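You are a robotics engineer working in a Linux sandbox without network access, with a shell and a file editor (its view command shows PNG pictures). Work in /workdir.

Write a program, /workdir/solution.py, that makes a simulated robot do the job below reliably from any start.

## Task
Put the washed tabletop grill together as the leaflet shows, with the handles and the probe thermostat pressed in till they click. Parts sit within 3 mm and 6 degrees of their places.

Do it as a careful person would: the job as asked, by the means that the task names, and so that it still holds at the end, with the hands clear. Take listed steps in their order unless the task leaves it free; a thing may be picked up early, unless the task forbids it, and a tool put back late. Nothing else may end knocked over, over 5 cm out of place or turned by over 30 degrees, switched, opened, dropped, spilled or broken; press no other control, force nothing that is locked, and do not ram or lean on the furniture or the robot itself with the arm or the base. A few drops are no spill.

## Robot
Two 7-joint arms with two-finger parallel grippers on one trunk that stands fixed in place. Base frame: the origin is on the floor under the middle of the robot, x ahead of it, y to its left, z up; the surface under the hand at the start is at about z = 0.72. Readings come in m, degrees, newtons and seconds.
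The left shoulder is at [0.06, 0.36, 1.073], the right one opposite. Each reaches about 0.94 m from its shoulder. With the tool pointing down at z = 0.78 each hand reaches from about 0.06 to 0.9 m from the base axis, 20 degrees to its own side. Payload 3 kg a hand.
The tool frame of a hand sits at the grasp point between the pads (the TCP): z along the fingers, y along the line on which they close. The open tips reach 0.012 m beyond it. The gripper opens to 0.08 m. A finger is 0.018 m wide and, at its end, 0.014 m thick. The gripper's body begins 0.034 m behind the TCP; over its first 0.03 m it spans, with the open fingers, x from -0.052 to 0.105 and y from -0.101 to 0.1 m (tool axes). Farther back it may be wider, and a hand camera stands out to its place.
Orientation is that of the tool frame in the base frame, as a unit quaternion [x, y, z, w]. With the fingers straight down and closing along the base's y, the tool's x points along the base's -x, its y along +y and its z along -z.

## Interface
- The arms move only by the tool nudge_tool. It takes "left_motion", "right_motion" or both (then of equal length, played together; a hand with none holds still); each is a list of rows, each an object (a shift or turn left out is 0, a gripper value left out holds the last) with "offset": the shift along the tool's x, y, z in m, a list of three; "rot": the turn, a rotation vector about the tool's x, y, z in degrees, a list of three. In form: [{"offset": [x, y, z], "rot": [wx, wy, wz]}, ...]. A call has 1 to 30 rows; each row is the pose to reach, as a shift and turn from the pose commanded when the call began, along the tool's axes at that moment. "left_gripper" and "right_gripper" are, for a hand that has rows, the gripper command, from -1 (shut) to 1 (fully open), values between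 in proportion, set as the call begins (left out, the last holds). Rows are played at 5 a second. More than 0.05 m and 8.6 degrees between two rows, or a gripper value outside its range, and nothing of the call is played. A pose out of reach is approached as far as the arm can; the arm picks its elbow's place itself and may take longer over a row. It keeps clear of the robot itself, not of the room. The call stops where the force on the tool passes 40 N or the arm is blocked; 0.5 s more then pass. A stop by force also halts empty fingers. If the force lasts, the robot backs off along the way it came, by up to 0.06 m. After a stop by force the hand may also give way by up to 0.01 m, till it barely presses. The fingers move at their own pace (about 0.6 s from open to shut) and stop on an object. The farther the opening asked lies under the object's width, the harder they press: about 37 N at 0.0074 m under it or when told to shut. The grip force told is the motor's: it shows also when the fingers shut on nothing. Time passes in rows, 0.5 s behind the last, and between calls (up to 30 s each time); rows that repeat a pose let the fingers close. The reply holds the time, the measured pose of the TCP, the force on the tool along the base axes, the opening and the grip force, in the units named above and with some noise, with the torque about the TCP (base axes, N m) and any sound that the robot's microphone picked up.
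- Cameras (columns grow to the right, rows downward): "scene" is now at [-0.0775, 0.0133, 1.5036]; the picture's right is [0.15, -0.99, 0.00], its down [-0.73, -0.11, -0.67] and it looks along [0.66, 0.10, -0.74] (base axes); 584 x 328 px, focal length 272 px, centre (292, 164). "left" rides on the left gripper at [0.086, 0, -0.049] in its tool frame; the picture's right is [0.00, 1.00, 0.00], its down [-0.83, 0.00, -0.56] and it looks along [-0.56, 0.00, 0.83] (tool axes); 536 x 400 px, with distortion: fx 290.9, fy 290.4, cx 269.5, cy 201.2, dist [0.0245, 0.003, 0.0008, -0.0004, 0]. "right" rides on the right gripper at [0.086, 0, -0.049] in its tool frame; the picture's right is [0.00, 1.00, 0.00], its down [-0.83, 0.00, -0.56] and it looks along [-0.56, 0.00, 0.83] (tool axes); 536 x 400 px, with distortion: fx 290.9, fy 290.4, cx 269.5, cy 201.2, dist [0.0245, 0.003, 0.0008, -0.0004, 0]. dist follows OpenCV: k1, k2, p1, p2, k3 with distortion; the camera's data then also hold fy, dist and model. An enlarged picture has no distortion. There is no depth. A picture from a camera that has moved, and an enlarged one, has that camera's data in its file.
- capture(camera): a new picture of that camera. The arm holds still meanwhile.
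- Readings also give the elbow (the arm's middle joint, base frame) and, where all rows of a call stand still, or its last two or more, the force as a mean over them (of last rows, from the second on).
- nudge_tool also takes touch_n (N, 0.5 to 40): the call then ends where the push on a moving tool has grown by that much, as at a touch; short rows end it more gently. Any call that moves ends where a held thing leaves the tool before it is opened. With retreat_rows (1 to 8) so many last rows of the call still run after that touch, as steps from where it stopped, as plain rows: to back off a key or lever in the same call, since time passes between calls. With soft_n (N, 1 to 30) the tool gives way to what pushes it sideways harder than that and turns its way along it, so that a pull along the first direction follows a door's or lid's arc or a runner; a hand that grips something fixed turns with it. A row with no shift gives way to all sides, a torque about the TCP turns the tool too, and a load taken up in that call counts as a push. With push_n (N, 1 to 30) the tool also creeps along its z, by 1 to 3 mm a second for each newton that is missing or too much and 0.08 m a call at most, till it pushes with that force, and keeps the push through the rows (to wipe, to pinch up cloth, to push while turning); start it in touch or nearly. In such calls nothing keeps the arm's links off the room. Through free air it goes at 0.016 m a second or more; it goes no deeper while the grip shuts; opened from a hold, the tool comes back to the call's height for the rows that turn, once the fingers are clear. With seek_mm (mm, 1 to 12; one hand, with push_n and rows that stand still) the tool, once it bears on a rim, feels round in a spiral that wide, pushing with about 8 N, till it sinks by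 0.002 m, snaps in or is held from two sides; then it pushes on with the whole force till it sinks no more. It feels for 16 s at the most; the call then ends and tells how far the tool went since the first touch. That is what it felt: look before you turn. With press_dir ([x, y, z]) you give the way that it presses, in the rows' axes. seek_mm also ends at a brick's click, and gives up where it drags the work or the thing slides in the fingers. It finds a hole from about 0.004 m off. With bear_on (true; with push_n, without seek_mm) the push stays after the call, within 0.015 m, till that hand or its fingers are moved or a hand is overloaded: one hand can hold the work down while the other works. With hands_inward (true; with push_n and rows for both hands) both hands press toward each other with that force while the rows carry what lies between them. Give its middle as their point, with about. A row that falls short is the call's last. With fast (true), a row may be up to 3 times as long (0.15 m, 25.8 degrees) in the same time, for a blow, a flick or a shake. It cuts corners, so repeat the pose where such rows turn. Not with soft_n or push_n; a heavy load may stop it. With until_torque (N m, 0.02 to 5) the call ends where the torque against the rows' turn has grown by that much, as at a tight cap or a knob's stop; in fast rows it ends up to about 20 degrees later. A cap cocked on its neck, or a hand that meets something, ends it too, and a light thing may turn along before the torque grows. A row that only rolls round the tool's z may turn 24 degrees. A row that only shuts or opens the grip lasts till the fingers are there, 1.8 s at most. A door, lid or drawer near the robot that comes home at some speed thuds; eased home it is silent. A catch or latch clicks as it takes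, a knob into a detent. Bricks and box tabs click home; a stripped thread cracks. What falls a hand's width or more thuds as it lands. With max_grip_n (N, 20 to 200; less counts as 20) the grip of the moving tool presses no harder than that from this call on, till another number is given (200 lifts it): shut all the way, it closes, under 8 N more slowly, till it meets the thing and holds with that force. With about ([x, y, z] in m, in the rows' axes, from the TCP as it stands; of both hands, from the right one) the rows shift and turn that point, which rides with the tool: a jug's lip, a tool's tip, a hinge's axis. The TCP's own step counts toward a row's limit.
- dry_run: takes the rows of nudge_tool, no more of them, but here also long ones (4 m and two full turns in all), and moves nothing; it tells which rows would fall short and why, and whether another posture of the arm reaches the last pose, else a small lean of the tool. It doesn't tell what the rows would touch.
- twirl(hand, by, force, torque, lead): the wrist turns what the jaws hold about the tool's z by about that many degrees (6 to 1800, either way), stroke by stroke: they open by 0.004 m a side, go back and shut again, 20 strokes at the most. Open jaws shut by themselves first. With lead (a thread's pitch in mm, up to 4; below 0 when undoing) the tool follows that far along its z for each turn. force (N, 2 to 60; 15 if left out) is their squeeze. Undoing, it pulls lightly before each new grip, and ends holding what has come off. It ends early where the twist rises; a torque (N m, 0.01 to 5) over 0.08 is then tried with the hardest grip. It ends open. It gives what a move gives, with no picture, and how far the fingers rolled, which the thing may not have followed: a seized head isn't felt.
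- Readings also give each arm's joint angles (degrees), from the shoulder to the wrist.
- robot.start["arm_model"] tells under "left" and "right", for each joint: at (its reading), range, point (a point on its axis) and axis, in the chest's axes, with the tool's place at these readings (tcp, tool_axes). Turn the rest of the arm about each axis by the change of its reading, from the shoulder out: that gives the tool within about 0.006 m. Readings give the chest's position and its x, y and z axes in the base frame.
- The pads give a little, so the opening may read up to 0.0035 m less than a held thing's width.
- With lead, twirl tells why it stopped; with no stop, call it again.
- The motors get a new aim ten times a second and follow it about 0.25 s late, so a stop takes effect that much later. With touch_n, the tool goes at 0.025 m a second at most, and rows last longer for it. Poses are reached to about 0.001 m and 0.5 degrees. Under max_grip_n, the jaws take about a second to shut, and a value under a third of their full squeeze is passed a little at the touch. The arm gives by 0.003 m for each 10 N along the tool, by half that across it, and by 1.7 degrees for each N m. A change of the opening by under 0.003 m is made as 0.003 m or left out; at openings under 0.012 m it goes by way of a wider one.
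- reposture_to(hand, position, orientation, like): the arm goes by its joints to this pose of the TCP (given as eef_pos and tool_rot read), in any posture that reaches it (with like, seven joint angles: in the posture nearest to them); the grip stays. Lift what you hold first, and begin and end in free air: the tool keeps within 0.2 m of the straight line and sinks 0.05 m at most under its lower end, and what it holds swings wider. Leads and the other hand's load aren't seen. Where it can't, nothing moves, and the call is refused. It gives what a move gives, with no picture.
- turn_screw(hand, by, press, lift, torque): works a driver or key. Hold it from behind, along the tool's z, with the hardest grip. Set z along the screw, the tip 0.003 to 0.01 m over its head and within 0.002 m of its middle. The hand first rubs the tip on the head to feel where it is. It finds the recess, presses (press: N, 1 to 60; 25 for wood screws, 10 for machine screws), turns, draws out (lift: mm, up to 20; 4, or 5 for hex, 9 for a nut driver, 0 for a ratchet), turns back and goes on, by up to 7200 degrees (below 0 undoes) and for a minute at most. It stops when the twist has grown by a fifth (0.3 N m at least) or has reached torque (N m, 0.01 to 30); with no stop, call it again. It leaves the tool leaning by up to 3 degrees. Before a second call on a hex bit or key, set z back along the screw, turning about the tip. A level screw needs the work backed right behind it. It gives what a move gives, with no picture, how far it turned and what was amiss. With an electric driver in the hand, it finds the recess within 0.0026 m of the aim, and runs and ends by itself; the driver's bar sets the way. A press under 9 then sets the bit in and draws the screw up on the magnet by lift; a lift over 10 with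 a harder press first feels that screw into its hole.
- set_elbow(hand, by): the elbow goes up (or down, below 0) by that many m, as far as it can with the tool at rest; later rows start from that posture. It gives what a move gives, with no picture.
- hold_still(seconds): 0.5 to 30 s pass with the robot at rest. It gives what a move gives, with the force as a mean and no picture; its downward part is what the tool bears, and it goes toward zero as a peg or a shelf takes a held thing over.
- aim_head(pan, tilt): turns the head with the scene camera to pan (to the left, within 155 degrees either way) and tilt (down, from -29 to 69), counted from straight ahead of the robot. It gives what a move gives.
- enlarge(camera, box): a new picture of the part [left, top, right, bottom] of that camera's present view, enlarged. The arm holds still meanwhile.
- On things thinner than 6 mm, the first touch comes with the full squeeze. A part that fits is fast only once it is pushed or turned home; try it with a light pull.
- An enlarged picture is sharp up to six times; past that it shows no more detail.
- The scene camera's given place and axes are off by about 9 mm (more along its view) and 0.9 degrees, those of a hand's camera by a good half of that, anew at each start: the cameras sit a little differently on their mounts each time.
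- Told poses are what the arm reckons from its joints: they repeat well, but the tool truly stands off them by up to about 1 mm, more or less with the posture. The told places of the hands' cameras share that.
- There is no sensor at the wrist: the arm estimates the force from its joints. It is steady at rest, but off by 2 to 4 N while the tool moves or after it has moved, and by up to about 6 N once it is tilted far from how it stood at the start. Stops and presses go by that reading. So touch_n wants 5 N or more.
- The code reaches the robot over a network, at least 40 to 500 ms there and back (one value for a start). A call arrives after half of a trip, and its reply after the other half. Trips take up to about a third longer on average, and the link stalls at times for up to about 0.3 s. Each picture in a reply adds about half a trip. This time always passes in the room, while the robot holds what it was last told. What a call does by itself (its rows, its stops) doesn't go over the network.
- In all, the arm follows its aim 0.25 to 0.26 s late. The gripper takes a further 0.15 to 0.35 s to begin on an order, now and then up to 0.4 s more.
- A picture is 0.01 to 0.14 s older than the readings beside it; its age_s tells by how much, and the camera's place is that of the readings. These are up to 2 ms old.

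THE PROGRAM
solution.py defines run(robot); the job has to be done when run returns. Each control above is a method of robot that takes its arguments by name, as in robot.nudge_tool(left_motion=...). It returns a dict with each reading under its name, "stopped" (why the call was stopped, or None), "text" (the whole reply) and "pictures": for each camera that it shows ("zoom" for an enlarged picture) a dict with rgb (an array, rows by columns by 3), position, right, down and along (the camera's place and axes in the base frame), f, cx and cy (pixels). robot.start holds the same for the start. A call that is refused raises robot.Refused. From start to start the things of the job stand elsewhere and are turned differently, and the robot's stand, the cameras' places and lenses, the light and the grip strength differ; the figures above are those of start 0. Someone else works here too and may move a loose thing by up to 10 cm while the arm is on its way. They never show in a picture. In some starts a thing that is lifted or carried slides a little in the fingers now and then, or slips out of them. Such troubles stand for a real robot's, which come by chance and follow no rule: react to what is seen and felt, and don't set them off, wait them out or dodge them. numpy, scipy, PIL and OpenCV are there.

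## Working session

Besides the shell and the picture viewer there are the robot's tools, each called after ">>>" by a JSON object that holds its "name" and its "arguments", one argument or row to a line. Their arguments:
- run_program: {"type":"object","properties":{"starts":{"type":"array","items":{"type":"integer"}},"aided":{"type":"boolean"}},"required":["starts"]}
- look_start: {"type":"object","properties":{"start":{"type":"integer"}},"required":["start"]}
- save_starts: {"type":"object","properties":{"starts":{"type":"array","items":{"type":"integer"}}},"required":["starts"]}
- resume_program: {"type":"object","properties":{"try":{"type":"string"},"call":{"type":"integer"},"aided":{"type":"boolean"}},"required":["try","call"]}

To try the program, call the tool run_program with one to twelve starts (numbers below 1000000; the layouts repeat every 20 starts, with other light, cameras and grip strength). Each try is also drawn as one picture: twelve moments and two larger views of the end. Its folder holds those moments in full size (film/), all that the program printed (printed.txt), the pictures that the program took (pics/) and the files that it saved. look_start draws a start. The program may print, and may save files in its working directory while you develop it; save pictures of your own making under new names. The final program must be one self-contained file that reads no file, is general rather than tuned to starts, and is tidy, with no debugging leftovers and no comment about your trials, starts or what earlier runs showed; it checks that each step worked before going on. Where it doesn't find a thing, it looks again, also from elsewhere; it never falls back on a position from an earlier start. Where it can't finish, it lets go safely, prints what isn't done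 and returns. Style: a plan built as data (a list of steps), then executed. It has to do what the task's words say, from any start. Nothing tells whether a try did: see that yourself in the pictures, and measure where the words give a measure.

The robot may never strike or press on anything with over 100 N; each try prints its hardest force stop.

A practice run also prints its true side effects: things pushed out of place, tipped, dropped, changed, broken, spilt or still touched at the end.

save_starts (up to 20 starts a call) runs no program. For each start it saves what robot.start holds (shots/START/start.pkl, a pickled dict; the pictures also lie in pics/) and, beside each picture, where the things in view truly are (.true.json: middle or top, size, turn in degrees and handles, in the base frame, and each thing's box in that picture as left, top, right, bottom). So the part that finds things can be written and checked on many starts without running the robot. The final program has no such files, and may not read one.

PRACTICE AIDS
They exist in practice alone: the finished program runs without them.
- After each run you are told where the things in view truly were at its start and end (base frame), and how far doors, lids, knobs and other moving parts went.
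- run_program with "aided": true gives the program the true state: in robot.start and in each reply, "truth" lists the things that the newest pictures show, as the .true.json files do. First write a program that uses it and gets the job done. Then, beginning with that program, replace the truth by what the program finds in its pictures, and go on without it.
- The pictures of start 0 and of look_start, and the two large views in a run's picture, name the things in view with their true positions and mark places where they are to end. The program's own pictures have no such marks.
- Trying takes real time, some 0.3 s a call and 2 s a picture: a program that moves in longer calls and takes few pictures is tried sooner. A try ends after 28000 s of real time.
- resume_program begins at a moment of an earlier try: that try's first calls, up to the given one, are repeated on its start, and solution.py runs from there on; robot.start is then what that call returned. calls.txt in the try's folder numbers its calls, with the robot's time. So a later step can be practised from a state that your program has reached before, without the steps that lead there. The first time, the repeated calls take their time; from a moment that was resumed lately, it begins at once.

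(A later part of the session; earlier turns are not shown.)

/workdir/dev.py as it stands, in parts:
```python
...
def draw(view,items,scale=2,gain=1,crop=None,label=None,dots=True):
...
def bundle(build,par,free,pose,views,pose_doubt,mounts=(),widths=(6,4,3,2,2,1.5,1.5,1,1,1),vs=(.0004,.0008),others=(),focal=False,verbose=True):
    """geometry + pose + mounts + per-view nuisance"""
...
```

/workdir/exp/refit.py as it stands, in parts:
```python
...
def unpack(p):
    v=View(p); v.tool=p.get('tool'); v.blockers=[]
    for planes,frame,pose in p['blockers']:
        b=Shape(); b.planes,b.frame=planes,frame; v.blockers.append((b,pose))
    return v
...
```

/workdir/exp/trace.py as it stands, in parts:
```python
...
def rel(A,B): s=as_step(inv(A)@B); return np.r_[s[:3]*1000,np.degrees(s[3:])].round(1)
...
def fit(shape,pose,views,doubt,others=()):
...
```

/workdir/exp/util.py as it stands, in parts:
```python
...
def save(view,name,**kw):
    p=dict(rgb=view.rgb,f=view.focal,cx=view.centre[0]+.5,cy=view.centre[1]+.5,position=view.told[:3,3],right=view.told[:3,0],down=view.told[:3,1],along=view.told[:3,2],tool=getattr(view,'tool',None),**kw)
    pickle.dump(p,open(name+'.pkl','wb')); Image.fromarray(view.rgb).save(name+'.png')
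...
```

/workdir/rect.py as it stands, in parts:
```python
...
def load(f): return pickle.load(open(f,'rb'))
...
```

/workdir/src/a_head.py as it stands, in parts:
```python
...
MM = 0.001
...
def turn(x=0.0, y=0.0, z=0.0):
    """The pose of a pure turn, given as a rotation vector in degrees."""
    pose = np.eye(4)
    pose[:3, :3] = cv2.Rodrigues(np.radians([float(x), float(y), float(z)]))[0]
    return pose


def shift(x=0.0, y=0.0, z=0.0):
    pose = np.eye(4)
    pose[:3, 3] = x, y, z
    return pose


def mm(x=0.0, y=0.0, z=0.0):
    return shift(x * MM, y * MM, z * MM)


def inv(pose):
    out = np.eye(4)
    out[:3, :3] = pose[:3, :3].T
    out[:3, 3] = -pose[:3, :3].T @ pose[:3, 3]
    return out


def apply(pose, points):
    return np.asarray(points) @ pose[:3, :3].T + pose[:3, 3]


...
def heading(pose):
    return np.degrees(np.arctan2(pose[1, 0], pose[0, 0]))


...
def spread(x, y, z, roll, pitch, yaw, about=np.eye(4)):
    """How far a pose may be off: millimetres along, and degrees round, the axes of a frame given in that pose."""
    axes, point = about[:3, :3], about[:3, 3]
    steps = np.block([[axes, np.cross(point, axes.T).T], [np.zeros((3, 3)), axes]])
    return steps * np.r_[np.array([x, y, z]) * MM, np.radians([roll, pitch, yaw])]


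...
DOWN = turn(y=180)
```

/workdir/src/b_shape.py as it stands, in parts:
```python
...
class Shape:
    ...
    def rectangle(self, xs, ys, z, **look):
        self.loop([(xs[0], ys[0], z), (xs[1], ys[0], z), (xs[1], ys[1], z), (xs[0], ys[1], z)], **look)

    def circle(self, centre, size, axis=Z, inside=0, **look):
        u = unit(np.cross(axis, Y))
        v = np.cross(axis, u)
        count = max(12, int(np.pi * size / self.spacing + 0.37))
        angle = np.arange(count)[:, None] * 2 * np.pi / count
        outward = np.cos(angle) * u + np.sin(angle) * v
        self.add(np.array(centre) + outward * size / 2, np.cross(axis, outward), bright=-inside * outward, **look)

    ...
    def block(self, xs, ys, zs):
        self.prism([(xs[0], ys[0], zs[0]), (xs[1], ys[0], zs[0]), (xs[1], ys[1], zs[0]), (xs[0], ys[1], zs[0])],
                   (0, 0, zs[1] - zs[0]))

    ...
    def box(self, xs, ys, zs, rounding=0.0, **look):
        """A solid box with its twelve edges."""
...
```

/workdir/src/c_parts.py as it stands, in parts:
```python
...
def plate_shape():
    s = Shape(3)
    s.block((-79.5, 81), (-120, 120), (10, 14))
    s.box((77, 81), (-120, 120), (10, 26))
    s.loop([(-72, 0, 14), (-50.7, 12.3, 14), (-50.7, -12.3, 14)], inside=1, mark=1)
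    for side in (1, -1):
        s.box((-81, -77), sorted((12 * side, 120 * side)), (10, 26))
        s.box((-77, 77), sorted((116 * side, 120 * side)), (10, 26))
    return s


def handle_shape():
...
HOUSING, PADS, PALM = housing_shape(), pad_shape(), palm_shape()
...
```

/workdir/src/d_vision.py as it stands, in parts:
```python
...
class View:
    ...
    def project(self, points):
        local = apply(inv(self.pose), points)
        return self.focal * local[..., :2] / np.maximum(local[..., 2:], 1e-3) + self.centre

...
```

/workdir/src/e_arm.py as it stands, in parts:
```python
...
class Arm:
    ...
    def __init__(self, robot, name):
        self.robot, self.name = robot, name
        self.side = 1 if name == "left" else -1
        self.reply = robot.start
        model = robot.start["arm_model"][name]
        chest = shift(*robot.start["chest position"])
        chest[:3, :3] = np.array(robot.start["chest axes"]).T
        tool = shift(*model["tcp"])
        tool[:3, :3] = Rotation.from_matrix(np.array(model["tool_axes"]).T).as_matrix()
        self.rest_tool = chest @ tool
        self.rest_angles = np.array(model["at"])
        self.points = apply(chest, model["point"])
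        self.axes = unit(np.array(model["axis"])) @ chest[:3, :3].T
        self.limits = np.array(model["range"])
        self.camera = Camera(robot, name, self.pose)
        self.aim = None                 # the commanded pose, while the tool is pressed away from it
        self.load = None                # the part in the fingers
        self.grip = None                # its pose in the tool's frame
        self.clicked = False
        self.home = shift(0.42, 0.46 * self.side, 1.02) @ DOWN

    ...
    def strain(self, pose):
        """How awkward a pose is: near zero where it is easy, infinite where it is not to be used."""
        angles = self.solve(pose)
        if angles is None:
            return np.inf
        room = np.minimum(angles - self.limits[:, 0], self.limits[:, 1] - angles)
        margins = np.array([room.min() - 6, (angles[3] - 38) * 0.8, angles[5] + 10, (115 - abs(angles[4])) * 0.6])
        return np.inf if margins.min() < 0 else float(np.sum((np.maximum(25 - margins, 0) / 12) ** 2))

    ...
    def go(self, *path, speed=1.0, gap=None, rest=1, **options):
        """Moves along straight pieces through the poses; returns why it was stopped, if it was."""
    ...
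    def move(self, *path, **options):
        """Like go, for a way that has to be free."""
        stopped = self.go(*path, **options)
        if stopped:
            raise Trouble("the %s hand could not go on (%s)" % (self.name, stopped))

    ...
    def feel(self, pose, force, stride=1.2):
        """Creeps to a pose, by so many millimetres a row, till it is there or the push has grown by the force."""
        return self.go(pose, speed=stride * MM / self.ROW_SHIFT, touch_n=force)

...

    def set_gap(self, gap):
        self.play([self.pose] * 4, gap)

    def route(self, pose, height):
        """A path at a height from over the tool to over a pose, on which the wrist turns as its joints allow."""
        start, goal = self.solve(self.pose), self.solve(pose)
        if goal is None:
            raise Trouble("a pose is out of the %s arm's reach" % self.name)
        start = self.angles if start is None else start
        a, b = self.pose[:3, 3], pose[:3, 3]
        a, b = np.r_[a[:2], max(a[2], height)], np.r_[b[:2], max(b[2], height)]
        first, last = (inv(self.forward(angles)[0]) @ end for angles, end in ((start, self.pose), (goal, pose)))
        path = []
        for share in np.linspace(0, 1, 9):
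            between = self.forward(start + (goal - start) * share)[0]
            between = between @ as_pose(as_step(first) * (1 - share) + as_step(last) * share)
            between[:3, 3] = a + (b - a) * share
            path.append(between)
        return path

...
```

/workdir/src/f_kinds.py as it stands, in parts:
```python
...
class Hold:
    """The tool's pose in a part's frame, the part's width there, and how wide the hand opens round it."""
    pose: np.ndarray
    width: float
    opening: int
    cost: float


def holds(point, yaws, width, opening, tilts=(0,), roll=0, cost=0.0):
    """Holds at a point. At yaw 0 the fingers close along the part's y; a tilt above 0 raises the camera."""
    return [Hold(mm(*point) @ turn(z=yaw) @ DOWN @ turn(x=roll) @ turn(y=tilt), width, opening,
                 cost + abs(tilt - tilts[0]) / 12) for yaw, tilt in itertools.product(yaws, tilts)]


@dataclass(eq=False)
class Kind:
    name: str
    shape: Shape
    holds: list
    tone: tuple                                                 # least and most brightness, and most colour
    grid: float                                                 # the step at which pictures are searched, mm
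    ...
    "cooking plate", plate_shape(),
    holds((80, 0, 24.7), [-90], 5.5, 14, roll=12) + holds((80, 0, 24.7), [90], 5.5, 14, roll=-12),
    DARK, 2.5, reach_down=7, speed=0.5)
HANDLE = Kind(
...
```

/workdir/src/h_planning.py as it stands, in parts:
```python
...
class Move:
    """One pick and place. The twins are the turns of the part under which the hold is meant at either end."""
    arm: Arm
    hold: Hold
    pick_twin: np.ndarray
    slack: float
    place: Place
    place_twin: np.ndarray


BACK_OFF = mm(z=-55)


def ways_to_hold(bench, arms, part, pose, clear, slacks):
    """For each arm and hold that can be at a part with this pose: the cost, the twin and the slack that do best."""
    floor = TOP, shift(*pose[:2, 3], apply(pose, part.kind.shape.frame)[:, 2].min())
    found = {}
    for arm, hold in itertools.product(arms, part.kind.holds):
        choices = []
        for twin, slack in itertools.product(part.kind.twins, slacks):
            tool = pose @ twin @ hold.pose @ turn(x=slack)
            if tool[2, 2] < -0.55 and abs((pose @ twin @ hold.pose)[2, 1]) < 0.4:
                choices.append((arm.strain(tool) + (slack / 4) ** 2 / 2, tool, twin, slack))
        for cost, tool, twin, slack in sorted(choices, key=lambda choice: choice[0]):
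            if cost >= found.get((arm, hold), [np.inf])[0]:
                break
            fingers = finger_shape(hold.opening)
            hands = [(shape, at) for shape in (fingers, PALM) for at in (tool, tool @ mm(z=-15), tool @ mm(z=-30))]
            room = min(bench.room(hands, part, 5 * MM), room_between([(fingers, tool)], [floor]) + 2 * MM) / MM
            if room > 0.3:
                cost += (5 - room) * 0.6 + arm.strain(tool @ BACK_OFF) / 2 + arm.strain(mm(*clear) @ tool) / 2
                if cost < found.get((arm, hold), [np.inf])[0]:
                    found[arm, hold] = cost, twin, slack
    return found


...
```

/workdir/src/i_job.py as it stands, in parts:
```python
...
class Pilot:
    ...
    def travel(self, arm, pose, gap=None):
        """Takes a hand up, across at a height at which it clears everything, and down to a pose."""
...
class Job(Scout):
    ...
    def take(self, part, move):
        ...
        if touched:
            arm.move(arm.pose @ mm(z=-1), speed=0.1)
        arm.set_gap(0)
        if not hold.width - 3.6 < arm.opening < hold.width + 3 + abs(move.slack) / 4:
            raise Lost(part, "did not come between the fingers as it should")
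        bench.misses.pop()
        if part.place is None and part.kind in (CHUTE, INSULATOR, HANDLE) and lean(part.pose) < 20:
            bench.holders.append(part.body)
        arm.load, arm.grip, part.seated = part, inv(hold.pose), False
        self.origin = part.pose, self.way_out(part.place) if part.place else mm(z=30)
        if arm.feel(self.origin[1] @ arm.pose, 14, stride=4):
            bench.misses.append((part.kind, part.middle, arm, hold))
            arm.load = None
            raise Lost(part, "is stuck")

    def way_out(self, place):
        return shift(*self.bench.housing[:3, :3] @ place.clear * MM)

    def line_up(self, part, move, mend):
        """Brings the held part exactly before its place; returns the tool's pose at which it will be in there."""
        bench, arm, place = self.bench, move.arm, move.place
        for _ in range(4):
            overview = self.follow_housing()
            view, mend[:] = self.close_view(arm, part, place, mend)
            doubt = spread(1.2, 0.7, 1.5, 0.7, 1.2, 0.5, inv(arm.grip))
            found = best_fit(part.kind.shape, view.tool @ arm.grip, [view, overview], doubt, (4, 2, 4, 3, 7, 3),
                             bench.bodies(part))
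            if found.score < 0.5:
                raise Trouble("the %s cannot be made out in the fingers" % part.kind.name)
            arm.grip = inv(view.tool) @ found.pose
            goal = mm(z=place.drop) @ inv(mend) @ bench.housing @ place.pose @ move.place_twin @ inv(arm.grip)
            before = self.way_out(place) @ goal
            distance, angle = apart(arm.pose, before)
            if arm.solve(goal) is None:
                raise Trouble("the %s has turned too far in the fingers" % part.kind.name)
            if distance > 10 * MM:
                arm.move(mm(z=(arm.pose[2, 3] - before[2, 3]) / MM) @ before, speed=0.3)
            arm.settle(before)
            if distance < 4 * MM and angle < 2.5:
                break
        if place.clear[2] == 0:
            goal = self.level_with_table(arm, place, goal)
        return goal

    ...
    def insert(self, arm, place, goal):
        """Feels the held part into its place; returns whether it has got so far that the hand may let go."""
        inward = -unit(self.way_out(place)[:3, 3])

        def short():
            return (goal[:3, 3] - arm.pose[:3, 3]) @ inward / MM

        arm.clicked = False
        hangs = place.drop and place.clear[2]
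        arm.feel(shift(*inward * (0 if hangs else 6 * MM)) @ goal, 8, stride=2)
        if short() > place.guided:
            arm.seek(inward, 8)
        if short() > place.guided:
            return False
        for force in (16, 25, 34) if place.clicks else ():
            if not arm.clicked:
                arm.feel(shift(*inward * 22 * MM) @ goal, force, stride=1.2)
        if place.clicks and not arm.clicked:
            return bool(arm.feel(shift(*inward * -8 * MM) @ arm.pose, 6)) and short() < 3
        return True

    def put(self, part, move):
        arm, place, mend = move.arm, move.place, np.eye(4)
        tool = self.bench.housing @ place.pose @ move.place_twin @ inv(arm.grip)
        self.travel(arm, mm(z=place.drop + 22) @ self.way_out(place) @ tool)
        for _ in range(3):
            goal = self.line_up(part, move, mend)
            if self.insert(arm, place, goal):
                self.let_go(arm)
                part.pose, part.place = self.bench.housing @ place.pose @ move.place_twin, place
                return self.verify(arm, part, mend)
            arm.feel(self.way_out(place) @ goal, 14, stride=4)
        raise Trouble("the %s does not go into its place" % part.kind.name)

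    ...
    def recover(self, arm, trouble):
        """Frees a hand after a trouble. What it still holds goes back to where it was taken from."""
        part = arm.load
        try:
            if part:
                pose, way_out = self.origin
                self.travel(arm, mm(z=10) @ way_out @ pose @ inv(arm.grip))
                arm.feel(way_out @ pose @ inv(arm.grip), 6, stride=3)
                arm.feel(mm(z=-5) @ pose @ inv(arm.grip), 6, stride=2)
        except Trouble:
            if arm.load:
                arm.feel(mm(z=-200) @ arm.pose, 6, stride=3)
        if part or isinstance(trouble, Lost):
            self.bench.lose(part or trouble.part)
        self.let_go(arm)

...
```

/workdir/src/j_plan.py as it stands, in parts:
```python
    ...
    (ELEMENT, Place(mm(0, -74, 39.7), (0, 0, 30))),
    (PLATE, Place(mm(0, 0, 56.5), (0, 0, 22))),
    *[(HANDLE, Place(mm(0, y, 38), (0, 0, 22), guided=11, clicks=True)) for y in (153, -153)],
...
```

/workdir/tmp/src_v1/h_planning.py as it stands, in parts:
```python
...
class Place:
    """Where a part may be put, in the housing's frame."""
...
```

```bash
cd /workdir && grep -h "TRY\|SOLVE\|^ST " runs/015_start*/log.txt | cut -c1-120; cat > tmp/p4.py <<'E'
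from exp.refit import *
ims=[]
for s in(16,5,17):
    for n in('u50','u70'):
        ims.append(Image.fromarray((255*(pickle.load(open(f'runs/015_start{s}/{n}.pkl','rb'))['rgb']/255)**.55).astype('u1')))
out=Image.new('RGB',(ims[0].width*2,ims[0].height*3))
for i,m in enumerate(ims): out.paste(m,(i%2*m.width,i//2*m.height))
out.resize((int(out.width*1.4),int(out.height*1.4)),Image.LANCZOS).save('tmp/a.png')
E
./py tmp/p4.py
```

```text
SOLVE [ -22.37   27.9     0.21  138.77    0.9    13.5  -105.81]
TRY depth [-0.3  0.2 -0.  -0.3 -0.3  0. ]
ST open gap 12.30 grip 0.1 F [-1.9  0.9  1.5] T [-0.01 -0.07 -0.09] q [ -21.   28.   -1.  139.    3.   13. -107.]
ST shut gap 3.80 grip 29.0 F [-1.1  0.8  1.6] T [-0.16  0.01 -0.22] q [ -21.   28.   -1.  139.    3.   13. -107.]
ST tip 15 gap 3.80 grip 29.4 F [-2.5  0.4 -0.1] T [-0.25 -0.08 -0.15] q [ -16.   26.   -5.  129.   -2.   40. -102.]
ST tip 30 gap 3.80 grip 29.3 F [-2.5  1.1  3.2] T [-0.1  -0.25  0.2 ] q [ -14.   31.   -5.  112.   -4.   66. -100.]
ST tip 50 gap 3.80 grip 29.2 F [-2.7  0.7  7.4] T [ 0.17 -0.23  0.27] q [ -14.   47.   -5.   81.   -5.  101. -100.]
ST lift gap 3.80 grip 28.6 F [-0.1  1.9 -1.6] T [0.03 0.2  0.32] q [ -14.   45.   -5.   79.   -5.  106. -101.]
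ST 70 gap 3.80 grip 29.1 F [ 1.1  1.1 -3. ] T [-0.13  0.42  0.34] q [ -14.   71.   -6.   34.   -7.  138. -104.]
ST shake gap 3.80 grip 28.7 F [-0.1  1.8 -2.6] T [0.03 0.34 0.28] q [  -8.   44.  -12.   81.   -2.  104. -103.]
ST air 45 gap 3.80 grip 29.2 F [ 0.8  1.4 -2. ] T [-0.    0.37  0.21] q [  -8.   39.  -12.   90.   -1.   96. -103.]
ST air 40 gap 3.80 grip 29.4 F [ 0.1  2.1 -3.3] T [0.08 0.38 0.39] q [  -8.   34.  -12.   98.   -1.   87. -103.]
ST air 35 gap 3.80 grip 28.7 F [ 0.5  0.6 -2.6] T [0.24 0.45 0.15] q [  -8.   30.  -12.  106.   -1.   79. -103.]
ST air 30 gap 4.20 grip 28.7 F [-0.7  1.6 -3.8] T [-0.01  0.53  0.08] q [  -8.   27.  -12.  112.   -0.   70. -103.]
ST air 25 gap 4.20 grip 29.5 F [-0.7  1.3 -3.7] T [0.06 0.33 0.19] q [  -8.   24.  -12.  119.    0.   62. -103.]
ST air 20 gap 4.90 grip 28.7 F [-0.7  1.9 -4.1] T [0.03 0.55 0.14] q [  -8.   22.  -12.  124.    1.   53. -104.]
ST air 15 gap 6.30 grip 29.7 F [ 0.2  1.  -5.1] T [-0.06  0.6   0.03] q [  -9.   21.  -12.  129.    2.   45. -105.]
SOLVE [ -35.65   18.94   -0.13  162.37   -0.24   -1.07 -119.51]
TRY depth [-0.5  0.3  0.4 -0.1  0.1  0.3]
ST open gap 11.50 grip 0.1 F [-0.9  0.4  0.5] T [-0.08 -0.01 -0.03] q [ -27.   20.   -0.  160.   35.    0. -146.]
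ST shut gap 3.90 grip 30.9 F [-1.4  0.5  0.3] T [ 0.13 -0.08  0.04] q [ -27.   20.    0.  160.   35.    0. -146.]
ST tip 15 gap 3.90 grip 31.2 F [ 0.1 -0.6  0. ] T [-0.18 -0.32 -0.18] q [   9.   16.  -38.  155.    9.   27. -121.]
ST tip 30 gap 4.00 grip 31.2 F [-1.7  1.3  4.6] T [-0.19 -0.55 -0.13] q [  14.   18.  -41.  143.    1.   51. -113.]
ST tip 50 gap 4.00 grip 31.0 F [-3.2 -3.4  5.9] T [-0.08 -0.37 -0.42] q [  13.   31.  -38.  121.    1.   82. -114.]
ST lift gap 3.90 grip 30.7 F [ 1.1 -1.9 -6.6] T [ 0.07  0.5  -0.44] q [  14.   27.  -39.  120.   -2.   87. -113.]
ST 70 gap 3.90 grip 30.9 F [ 0.1 -2.6 -7.6] T [ 0.07  0.38 -0.51] q [   8.   45.  -35.   95.   -2.  113. -117.]
ST shake gap 3.90 grip 30.3 F [ 2.2 -1.3 -6.2] T [ 0.08  0.47 -0.35] q [  15.   26.  -41.  121.   -1.   86. -113.]
ST air 45 gap 3.90 grip 31.2 F [ 0.6 -1.  -7.5] T [ 0.02  0.57 -0.14] q [  16.   22.  -42.  127.   -2.   80. -112.]
ST air 40 gap 4.00 grip 30.9 F [ 0.7 -0.8 -5.7] T [ 0.    0.32 -0.14] q [  17.   17.  -43.  133.   -3.   72. -111.]
ST air 35 gap 4.00 grip 31.3 F [ 0.5 -0.6 -5.8] T [ 0.06  0.26 -0.03] q [  17.   14.  -44.  138.   -4.   65. -110.]
ST air 30 gap 4.30 grip 30.6 F [ 0.1 -0.6 -5.3] T [ 0.11  0.4  -0.17] q [  16.   11.  -44.  143.   -5.   58. -110.]
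ST air 25 gap 4.80 grip 31.1 F [-0.4 -0.1 -5.2] T [-0.13  0.32 -0.18] q [  16.    8.  -45.  148.   -6.   50. -110.]
ST air 20 gap 4.60 grip 30.4 F [ 0.6 -0.1 -5.7] T [-0.09  0.26 -0.07] q [  15.    6.  -46.  152.   -6.   42. -110.]
ST air 15 gap 4.50 grip 31.2 F [-0.2  1.3 -6.5] T [-0.04  0.4  -0.09] q [  14.    6.  -46.  156.   -4.   34. -112.]
ST air 10 gap 4.30 grip 31.1 F [-0.5  0.6 -4. ] T [-0.08  0.27 -0.  ] q [  12.    7.  -44.  160.    0.   25. -116.]
ST air 5 gap 4.30 grip 31.7 F [-0.9 -0.9 -3.3] T [ 0.1   0.25 -0.01] q [   8.    8.  -39.  162.   12.   16. -126.]
ST air 0 gap 4.30 grip 31.2 F [-0.9 -0.5 -2.5] T [-0.02  0.33  0.07] q [  -5.   11.  -22.  163.   33.    8. -144.]
SOLVE [-12.16  17.34   0.03 168.78  -0.03  -6.02 -98.06]
TRY depth [-0.2  1.   0.3  0.2  0.1  0.2]
ST open gap 12.10 grip 0.1 F [ 0.3 -0.4  0.6] T [0.07 0.19 0.06] q [ -12.   18.    5.  168.   18.   -6. -111.]
ST shut gap 4.00 grip 35.3 F [0.3 0.9 0.3] T [ 0.15  0.02 -0.02] q [ -13.   18.    6.  168.   18.   -6. -111.]
ST tip 15 gap 4.00 grip 34.6 F [ 0.8  0.2 -0.7] T [-0.02 -0.13 -0.02] q [ 12.   9. -21. 161.   4.  25. -99.]
ST tip 30 gap 4.00 grip 34.8 F [-0.5 -1.2  3.4] T [ 0.3  -0.15  0.  ] q [ 12.  11. -21. 148.   2.  52. -97.]
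ST tip 50 gap 4.00 grip 35.0 F [-1.4 -0.2  8.4] T [ 0.03 -0.12  0.11] q [ 13.  24. -22. 125.   3.  83. -99.]
ST lift gap 4.00 grip 35.5 F [ 2.8 -1.8 -4.7] T [ 0.15  0.53 -0.25] q [ 13.  20. -22. 124.   2.  89. -98.]
ST 70 gap 4.00 grip 34.7 F [ 3.2 -0.4 -2.1] T [0.04 0.15 0.04] q [  10.   38.  -20.   98.    2.  115. -101.]
ST shake gap 4.00 grip 35.1 F [ 3.8 -1.4 -5.4] T [ 0.16  0.66 -0.15] q [ 15.  19. -24. 125.   2.  88. -98.]
ST air 45 gap 4.00 grip 34.7 F [ 2.5 -0.9 -5.3] T [0.13 0.53 0.09] q [ 16.  15. -24. 131.   1.  81. -97.]
ST air 40 gap 4.00 grip 35.4 F [ 2.7 -1.1 -4.5] T [0.28 0.6  0.01] q [ 16.  11. -24. 137.   1.  73. -97.]
ST air 35 gap 4.00 grip 34.7 F [ 2.9 -0.9 -4.4] T [0.15 0.59 0.03] q [ 16.   7. -25. 142.  -0.  66. -95.]
ST air 30 gap 4.00 grip 35.9 F [ 2.2 -0.9 -5.2] T [0.2  0.73 0.08] q [ 16.   4. -25. 148.  -1.  58. -95.]
ST air 25 gap 4.00 grip 34.9 F [ 1.3 -1.1 -4.9] T [0.24 0.61 0.03] q [ 15.   2. -25. 153.  -2.  50. -94.]
ST air 20 gap 4.00 grip 34.4 F [ 1.7 -0.5 -5.4] T [ 0.09  0.54 -0.03] q [ 15.   0. -25. 157.  -4.  43. -93.]
ST air 15 gap 4.20 grip 34.7 F [ 0.7 -0.1 -5.6] T [ 0.13  0.65 -0.04] q [ 14.  -0. -26. 162.  -4.  33. -94.]
ST air 10 gap 4.20 grip 34.9 F [ 0.9 -0.5 -4.5] T [0.26 0.53 0.06] q [ 14.   0. -26. 166.  -3.  24. -94.]
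ST air 5 gap 4.20 grip 34.9 F [ 1.9 -1.  -6.2] T [0.24 0.62 0.05] q [  14.    3.  -25.  169.    3.   14. -100.]
ST air 0 gap 4.40 grip 34.4 F [ 0.   0.3 -5.7] T [ 0.08  0.49 -0.14] q [   9.    7.  -14.  171.   21.    3. -112.]
```

View /workdir/tmp/a.png

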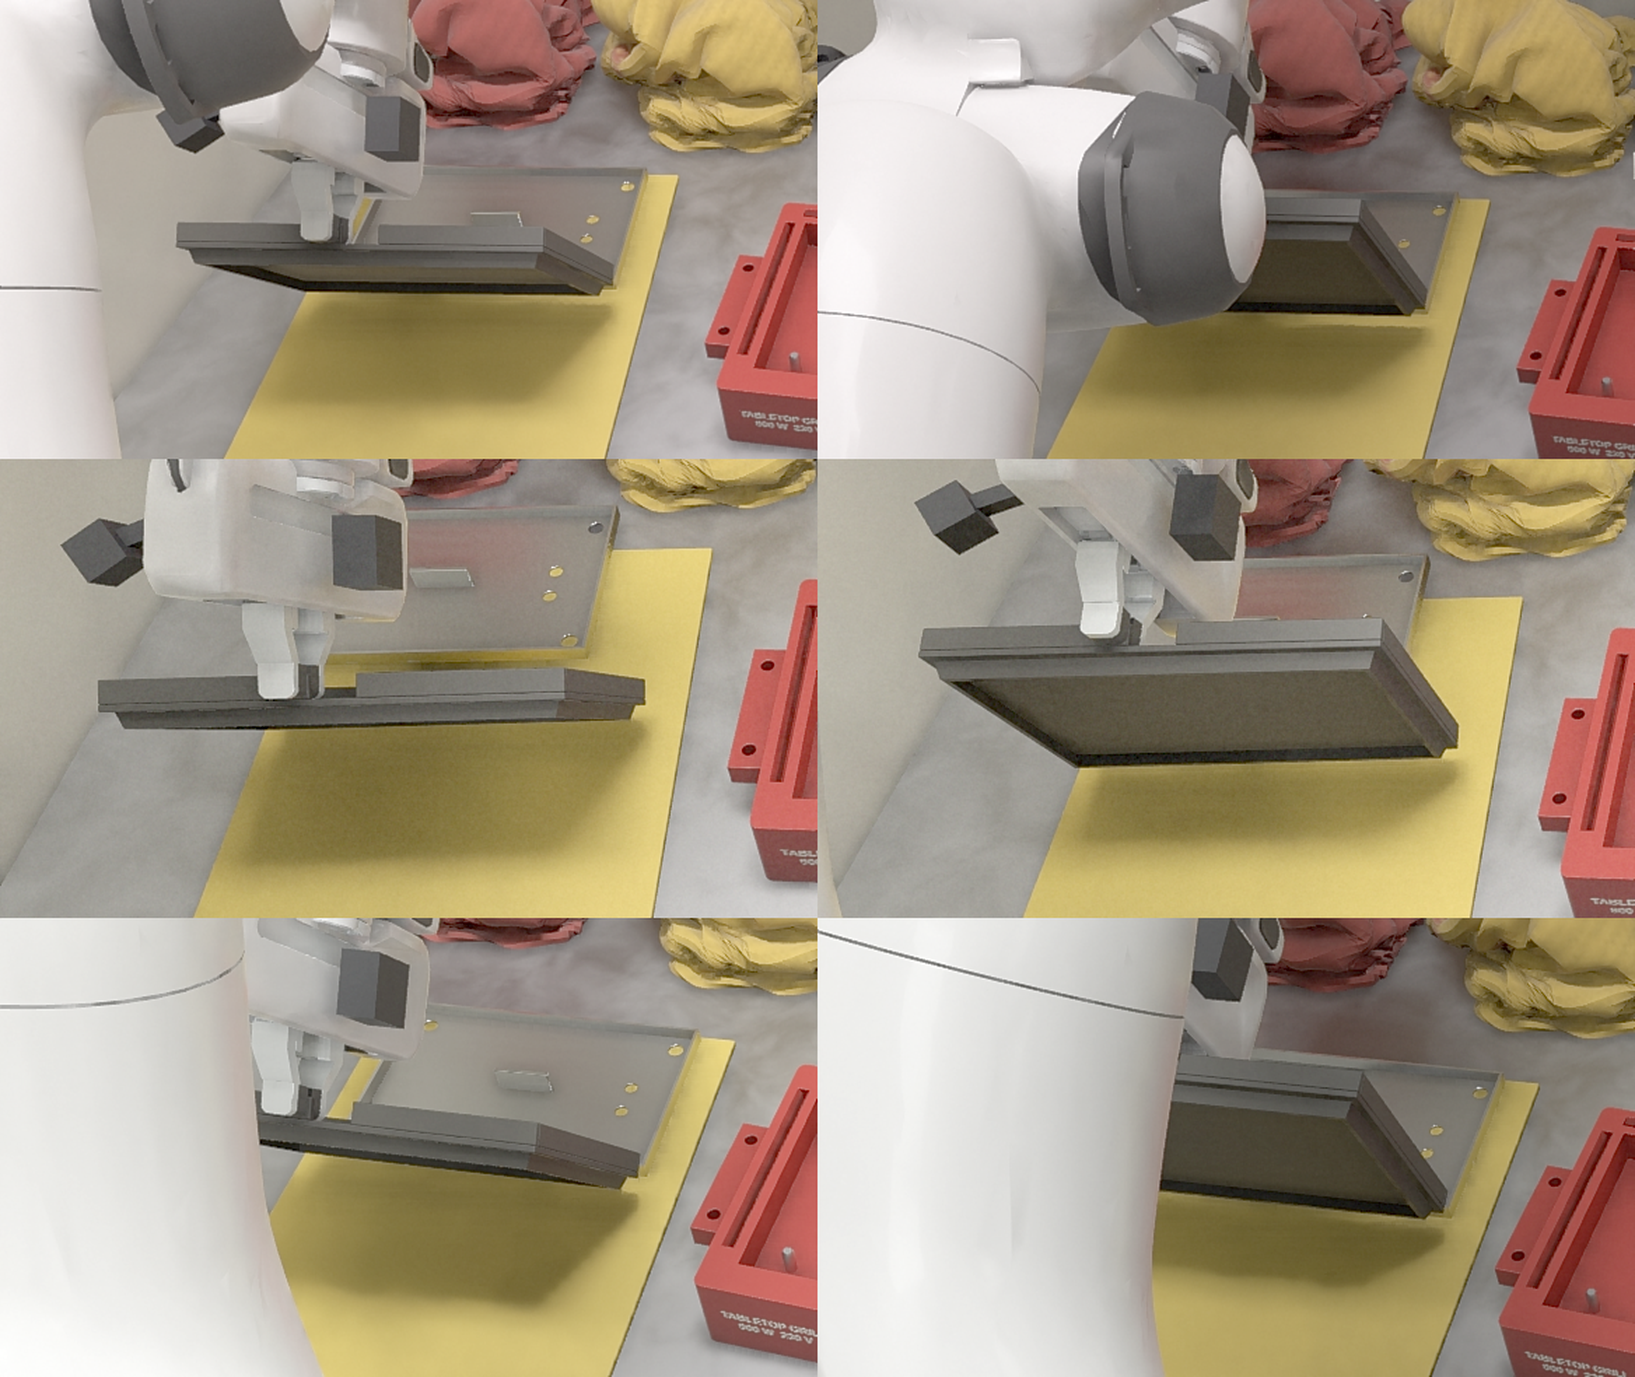

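```bash
cd /workdir
cat > tmp/p5.py <<'E'
from exp.refit import *
def build(sx=74,sy=113,t=3):
    s=plate_shape()
    for side in(1,-1):
        s.box(sorted((sx*side,(sx-t)*side)),(-sy,sy),(0,10)); s.box((-sx,sx),sorted((sy*side,(sy-t)*side)),(0,10))
    return s
ims=[]
for n in(17,16,5):
    p=pickle.load(open(f'runs/015_start{n}/u70.pkl','rb')); v=unpack(p); 
    f=fit(build(),p['plate'],[v],spread(10,10,10,1,1,1)); print(f.score,rel(p['plate'],f.pose))
    par,pose=bundle(build,dict(sx=74,sy=113,t=3),['sx','sy','t'],f.pose,[v],[.002]*3+[.02]*3,widths=(2,2,1.5,1,1,1))
    ims.append(draw(v,[(build(**par),pose)],2,1.6))
ims[0].save('tmp/a.png')
E
./py tmp/p5.py
```

```text
0.5527794976368513 [-11.3  16.3  12.1  -0.2  -0.3   0.1]
pose [467.62 566.88 847.55] [-4.15 69.    5.89]
sx=74.22(0.3), sy=112.71, t=3.08(0.2)
views 567/0.44/0.22
0.4112469532499484 [  6.7  -5.2 -11.8   0.1  -0.1   0.1]
pose [610.44 524.32 820.88] [-3.65 63.52  6.18]
sx=73.43(0.3), sy=111.41(0.2), t=0.15
views 931/0.35/0.26
0.6148062733955294 [-6.2 21.2  0.7 -0.1 -0.1  0.7]
pose [477.69 429.3  839.58] [-2.04 69.35  4.98]
sx=74.05(0.2), sy=112.34, t=0.87
views 1036/0.48/0.25
```

View /workdir/tmp/a.png

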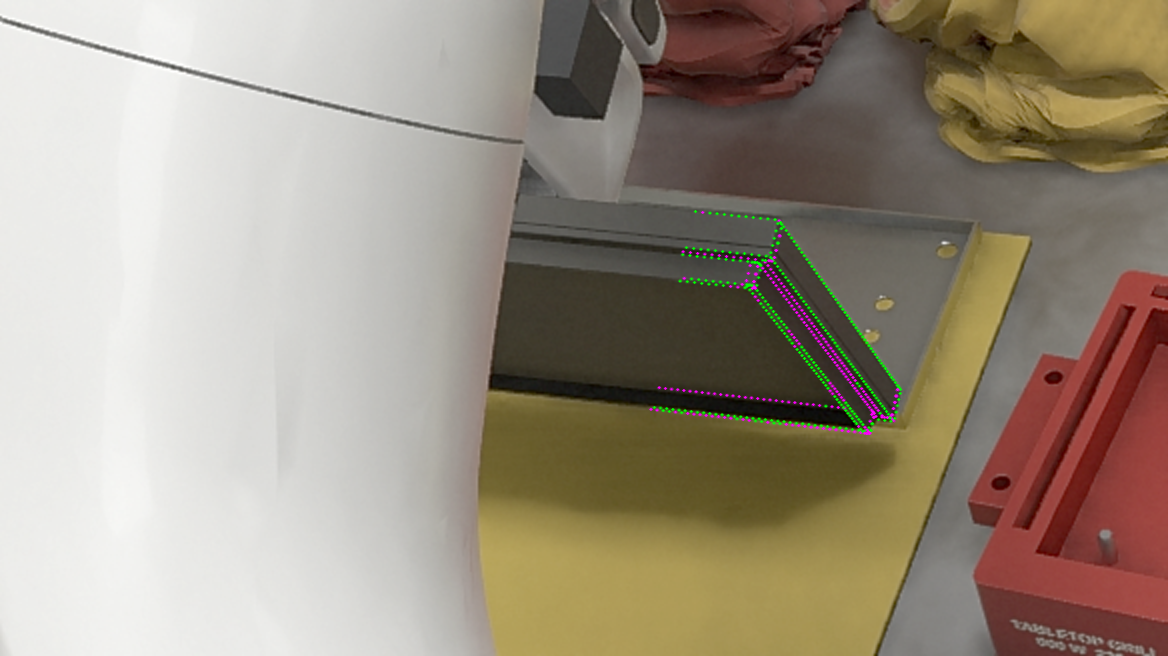

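```bash
cd /workdir && python3 - <<'E'
import re
def sub(f,a,b,n=1):
    s=open(f).read(); assert s.count(a)>=1,(f,a); s=s.replace(a,b) if n==0 else s.replace(a,b,n); open(f,'w').write(s)
open('tmp/ed.py','w').write('''def sub(f,a,b,n=1):
    f='/workdir/src/'+f if '/' not in f else f
    s=open(f).read(); assert s.count(a)>=1,(f,a); assert n==0 or s.count(a)==1,('many',f,a); open(f,'w').write(s.replace(a,b))
''')
sub('src/c_parts.py','''    s.box((77, 81), (-120, 120), (10, 26))
''','''    s.box((77, 81), (-120, 120), (10, 26))
    s.rectangle((-74, 74), (-113, 113), 0)
''')
sub('src/c_parts.py','''        s.box((-77, 77), sorted((116 * side, 120 * side)), (10, 26))
''','''        s.box((-77, 77), sorted((116 * side, 120 * side)), (10, 26))
        s.block(sorted((74 * side, 71.5 * side)), (-113, 113), (0, 10))
        s.block((-74, 74), sorted((113 * side, 110.5 * side)), (0, 10))
''')
sub('src/f_kinds.py','''    cost: float


def holds(point, yaws, width, opening, tilts=(0,), roll=0, cost=0.0):
    """Holds at a point. At yaw 0 the fingers close along the part's y; a tilt above 0 raises the camera."""
    return [Hold(mm(*point) @ turn(z=yaw) @ DOWN @ turn(x=roll) @ turn(y=tilt), width, opening,
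                 cost + abs(tilt - tilts[0]) / 12) for yaw, tilt in itertools.product(yaws, tilts)]
''','''    cost: float
    hang: float = 0.0       # the angle by which a part that is too heavy to be held level is tipped up

    def tip(self, share=1.0):
        """The part's motion, in its own frame, while it is tipped up about the rim that lies opposite the hold."""
        side = np.sign(self.pose[0, 3])
        hinge = mm(-77 * side, 0, 10)
        return hinge @ turn(y=-side * self.hang * share) @ inv(hinge)


def holds(point, yaws, width, opening, tilts=(0,), roll=0, cost=0.0, hang=0.0):
    """Holds at a point. At yaw 0 the fingers close along the part's y; a tilt above 0 raises the camera."""
    return [Hold(mm(*point) @ turn(z=yaw) @ DOWN @ turn(x=roll) @ turn(y=tilt), width, opening,
                 cost + abs(tilt - tilts[0]) / 12, hang) for yaw, tilt in itertools.product(yaws, tilts)]
''')
sub('src/f_kinds.py','''    holds((80, 0, 24.7), [-90], 5.5, 14, roll=12) + holds((80, 0, 24.7), [90], 5.5, 14, roll=-12),
''','''    [hold for hang, cost in ((45, 0), (38, 3)) for point, yaws in
     (((-79, -23, 26), [-90]), ((-79, 23, 26), [90]), ((79, 0, 26), [90, -90]))
     for hold in holds(point, yaws, 4, 13, cost=cost, hang=hang)],
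''')
sub('src/e_arm.py','''        self.grip = None                # its pose in the tool's frame
''','''        self.hold = None                # how it was grasped
        self.grip = None                # its pose in the tool's frame
''')
sub('src/e_arm.py','room.min() - 6','room.min() - 3')
sub('src/e_arm.py','''            between[:3, 3] = a + (b - a) * share
''','''            if self.load and self.hold.hang:
                between = turn(z=heading(between) - heading(self.pose)) @ self.pose
            between[:3, 3] = a + (b - a) * share
''')
sub('src/e_arm.py','''    def set_gap(self, gap):
''','''    def swing(self, tool, start, end):
        """Tips a hanging part up or down, from one share of its angle to another; tool is the pose at the first."""
        if not self.hold.hang:
            return tool
        level = tool @ self.grip @ inv(self.hold.tip(start))
        path = [level @ self.hold.tip(share) @ inv(self.grip) for share in np.linspace(start, end, 8)]
        self.go(*path[1:], speed=0.25, touch_n=20)
        return path[-1]

    def set_gap(self, gap):
''')
sub('src/h_planning.py','''            hands = [(shape, at) for shape in (fingers, PALM) for at in (tool, tool @ mm(z=-15), tool @ mm(z=-30))]
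''','''            tipped = pose @ twin @ hold.tip() @ inv(pose @ twin) @ tool
            hands = [(shape, at) for shape in (fingers, PALM) for at in (tool, tool @ mm(z=-15), tool @ mm(z=-30))]
            hands += [(PALM, tipped)] * bool(hold.hang)
''')
sub('src/h_planning.py','''arm.strain(tool @ BACK_OFF) / 2 + arm.strain(mm(*clear) @ tool) / 2
''','''arm.strain(tool @ BACK_OFF) / 2
                cost += arm.strain(mm(*clear) @ tipped) * (2 if hold.hang else 0.5)
''')
sub('src/i_job.py','''        arm.load, arm.grip, part.seated = part, inv(hold.pose), False
        self.origin = part.pose, self.way_out(part.place) if part.place else mm(z=30)
''','''        arm.load, arm.hold, arm.grip, part.seated = part, hold, inv(hold.pose), False
        self.origin = part.pose, self.way_out(part.place) if part.place else mm(z=30)
        arm.swing(arm.pose, 0, 1)
''')
sub('src/i_job.py','''@ place.pose @ move.place_twin @ inv(arm.grip)
            before''','''@ move.target @ inv(arm.grip)
            before''')
sub('src/i_job.py','''        tool = self.bench.housing @ place.pose @ move.place_twin @ inv(arm.grip)
''','''        tool = self.bench.housing @ move.target @ inv(arm.grip)
''')
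sub('src/h_planning.py','''    place_twin: np.ndarray
''','''    place_twin: np.ndarray

    @property
    def target(self):
        """The pose, in the housing's frame, at which the part arrives."""
        return self.place.pose @ self.place_twin @ self.hold.tip()
''')
sub('src/i_job.py','''        hangs = place.drop and place.clear[2]
        arm.feel(shift(*inward * (0 if hangs else 6 * MM)) @ goal, 8, stride=2)
        if short() > place.guided:
''','''        if arm.hold.hang:
            arm.feel(goal, 8, stride=2)
            goal = arm.swing(goal, 1, 0)
            arm.feel(mm(z=-5) @ goal, 5)
            return True
        arm.feel(shift(*inward * (0 if place.drop and place.clear[2] else 6 * MM)) @ goal, 8, stride=2)
        if short() > place.guided:
''')
sub('src/i_job.py','''                self.travel(arm, mm(z=10) @ way_out @ pose @ inv(arm.grip))
                arm.feel(way_out @ pose @ inv(arm.grip), 6, stride=3)
                arm.feel(mm(z=-5) @ pose @ inv(arm.grip), 6, stride=2)
''','''                tool = pose @ arm.hold.tip() @ inv(arm.grip)
                self.travel(arm, mm(z=10) @ way_out @ tool)
                if not arm.feel(way_out @ tool, 6, stride=3) and not arm.feel(tool, 6, stride=2):
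                    arm.feel(mm(z=-5) @ arm.swing(tool, 1, 0), 6)
''')
sub('src/j_plan.py','Place(mm(0, 0, 56.5), (0, 0, 22))','Place(mm(0, 0, 55.8), (0, 0, 22))')
E
OMP_NUM_THREADS=1 ./py exp/plan1.py "range(20)"
```

```text
 0 chu:l0 ref:l3 ins:l0 ins:l0 ins:l0 ins:r0 ele:r0 pla:l0 han:l0 han:r0 gua:l0s-4 gua:l0s-4 gua:l0 war:l14 the:r0 cup:r1 27s
 1 chu:r0 ref:l3 ins:l0 ins:r0 ins:l0 ins:r0 ele:r0 pla:l0 han:l0 han:r0 gua:l0s-4 gua:l0s-4 gua:l0 war:r2 the:r2 cup:r0 34s
 2 chu:l0 ref:l3 ins:l0 ins:l0 ins:l0 ins:l6+r5+l0 ele:r9(4)+l0(3) pla:l0 han:l0 han:r0 gua:l0s-4 gua:l0s-4 gua:l0s-8 war:l8 the:r0 cup:r1 35s
 3 chu:r0 ref:l3 ins:l0 ins:r0 ins:r0 ins:r0 ele:r0 pla:l0 han:l0 han:r0 gua:l0s-4 gua:l0s-4 gua:l2s-4 war:r0 the:l1 cup:r0 32s
 4 chu:r0 ref:l3 ins:l0 ins:r0 ins:r0 ins:l6+r5+r0 ele:r0 pla:l0 han:l0 han:r0 gua:l0s-4 gua:l0s-4 gua:l0s-4 war:r0 the:l0 cup:r0 42s
 5 chu:r0 ref:l5s-11 ins:l0 ins:l0 ins:l0 ins:r0 ele:r0 pla:FAIL han:r0 han:r0 gua:l0s-4 gua:l0s-4 gua:l0 war:r0 the:l0 cup:l3 38s
 6 chu:r0 ref:l3 ins:l0 ins:r0 ins:l0 ins:l6+r5+r0 ele:r0 pla:l0 han:l0 han:r0 gua:l0s-4 gua:l0s-4 gua:l0s-4 war:r2 the:r0 cup:r0 39s
 7 chu:r0 ref:l3 ins:l0 ins:r0 ins:l0 ins:r0 ele:r0 pla:l0 han:l0 han:r0 gua:l0s-4 gua:l0s-4 gua:l0s-4 war:r0 the:r2 cup:l3 33s
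 8 chu:r0 ref:FAIL ins:l0 ins:l0 ins:l0 ins:l6+r5+r0 ele:l1s6 pla:l0 han:l0 han:r0 gua:l0s-4 gua:l0s-4 gua:l0 war:l0 the:r0 cup:r3 32s
 9 chu:r0 ref:l3 ins:l0 ins:r0 ins:l0 ins:r0 ele:r0 pla:l0 han:l0 han:r0 gua:l0s-4 gua:l0s-4 gua:l0 war:r2 the:r0 cup:r3 27s
10 chu:r0 ref:l3 ins:l0 ins:l0 ins:l1 ins:r0 ele:r0 pla:l0 han:l2 han:r0 gua:l10s-4 gua:l10s-8 gua:l2s-12 war:r12 the:r1 cup:r0 23s
11 chu:r0 ref:l3 ins:l2 ins:r0 ins:r1 ins:r0 ele:r0 pla:l4 han:r0+l0 han:r0 gua:l12s-4 gua:l22s-8(3) gua:l2s-16(4) war:r2 the:l1 cup:l1 24s
12 chu:r0 ref:l3 ins:l0 ins:r0 ins:r0 ins:l6+r5+r0 ele:r0 pla:l0 han:l2 han:r0 gua:l0s-4 gua:l0s-4 gua:l0s-4 war:r0 the:l1 cup:l3 37s
13 chu:r0 ref:l3 ins:l0 ins:r0 ins:l1 ins:r0 ele:r0 pla:l0 han:l0 han:r0 gua:l0s-4 gua:l0s-4 gua:l0 war:r0 the:r0 cup:r3 30s
14 chu:r0 ref:l3s-11 ins:l0 ins:r0 ins:r1 ins:r0 ele:r0 pla:l4 han:l2 han:r0 gua:l10s-4 gua:l10s-8 gua:l2s-12 war:r2 the:l1 cup:l1 25s
15 chu:l0 ref:l3s-6 ins:l0 ins:l0 ins:l0 ins:l0 ele:r1s-11+l3 pla:l0 han:l0 han:r0 gua:l0s-4 gua:l0s-4 gua:l0s-4 war:r0+l4 the:r0 cup:r1 34s
16 chu:r0 ref:l3 ins:l0 ins:l0 ins:l1 ins:r0 ele:r0 pla:l0 han:l2 han:r0 gua:l0s-4 gua:l10s-4 gua:l2s-8 war:r4 the:r1 cup:r0 28s
17 chu:r0 ref:l3 ins:l0 ins:r0 ins:l1 ins:r0 ele:r0 pla:l0(5) han:l0 han:r0 gua:l0s-4 gua:l0s-4 gua:l0s-4 war:l0 the:r0 cup:r0 32s
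18 chu:r0 ref:l3s-6 ins:l0 ins:r0 ins:r0 ins:none ele:r0 pla:l0 han:r0 han:r0 gua:l0s-4 gua:r5s4 gua:l0 war:r0 the:l0 cup:l3 26s
19 chu:r0 ref:l3 ins:l2 ins:r0 ins:r0 ins:r0 ele:r0 pla:l4 han:r0+l0 han:r0 gua:l12s-4 gua:l12s-4(4) gua:l3s12(3) war:r0 the:l1 cup:r0 25s
```

```bash
cd /workdir && cat > tmp/p6.py <<'E'
from exp.refit import *
ims=[]
for run in('012_start8','012_start5','012_start19'):
    H=pickle.load(open(f'runs/{run}/state00.pkl','rb'))['table']
    for k in(1,2):
        v=unpack(pickle.load(open(f'runs/{run}/v%02d.pkl'%k,'rb'))); im=(255*(v.rgb/255)**.7).astype('u1').copy()
        for x,z,c in((228,0,(0,255,0)),(255,0,(0,255,255)),(255,50,(0,0,255))):
            p=v.project(apply(H,np.array([[x,y,z] for y in range(140,600,10)])*MM))
            for q in p: cv2.circle(im,tuple(int(t) for t in q),1,c,-1)
        ims.append(im)
Image.fromarray(np.vstack([np.hstack(ims[0::2]),np.hstack(ims[1::2])])).save('tmp/a.png')
E
./py tmp/p6.py; cat > tmp/p7.py <<'E'
from exp.plan1 import *
why(5,7); why(8,1)
E
./py tmp/p7.py
```

```text
== cooking plate [-80. 341.   6.] 4.0
   pick r  0:inf,20 1:inf,20 2:inf,20 3:inf,20 4:inf,20 5:inf,20 6:inf,20 7:inf,20
   pick l  0:7,20 1:7,20 2:0,20 3:0,20 4:7,20 5:7,20 6:0,20 7:0,20
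   place r  0:inf,6 1:0,6 2:0,8 3:inf,8 4:inf,6 5:0,6 6:0,8 7:inf,8
   place l  0:0,6 1:inf,6 2:inf,8 3:0,8 4:0,6 5:inf,6 6:inf,8 7:0,8
== heat reflector [136.  346.    5.5] -177.00000000000003
   pick r  0:inf,-10p/surr 1:inf,-11p/surr 2:inf,-9p/surr 3:inf,-10p/surr 4:inf,-9p/surr 5:inf,-11p/surr
   pick l  0:0,-10p/surr 1:0,-11p/surr 2:0,-9p/surr 3:0,-10p/surr 4:0,-9p/surr 5:0,-11p/surr
   place r  0:inf,5 1:inf,3 2:0,3 3:inf,5 4:inf,3 5:inf,3
   place l  0:1,5 1:0,3 2:inf,3 3:0,5 4:0,3 5:0,3
```

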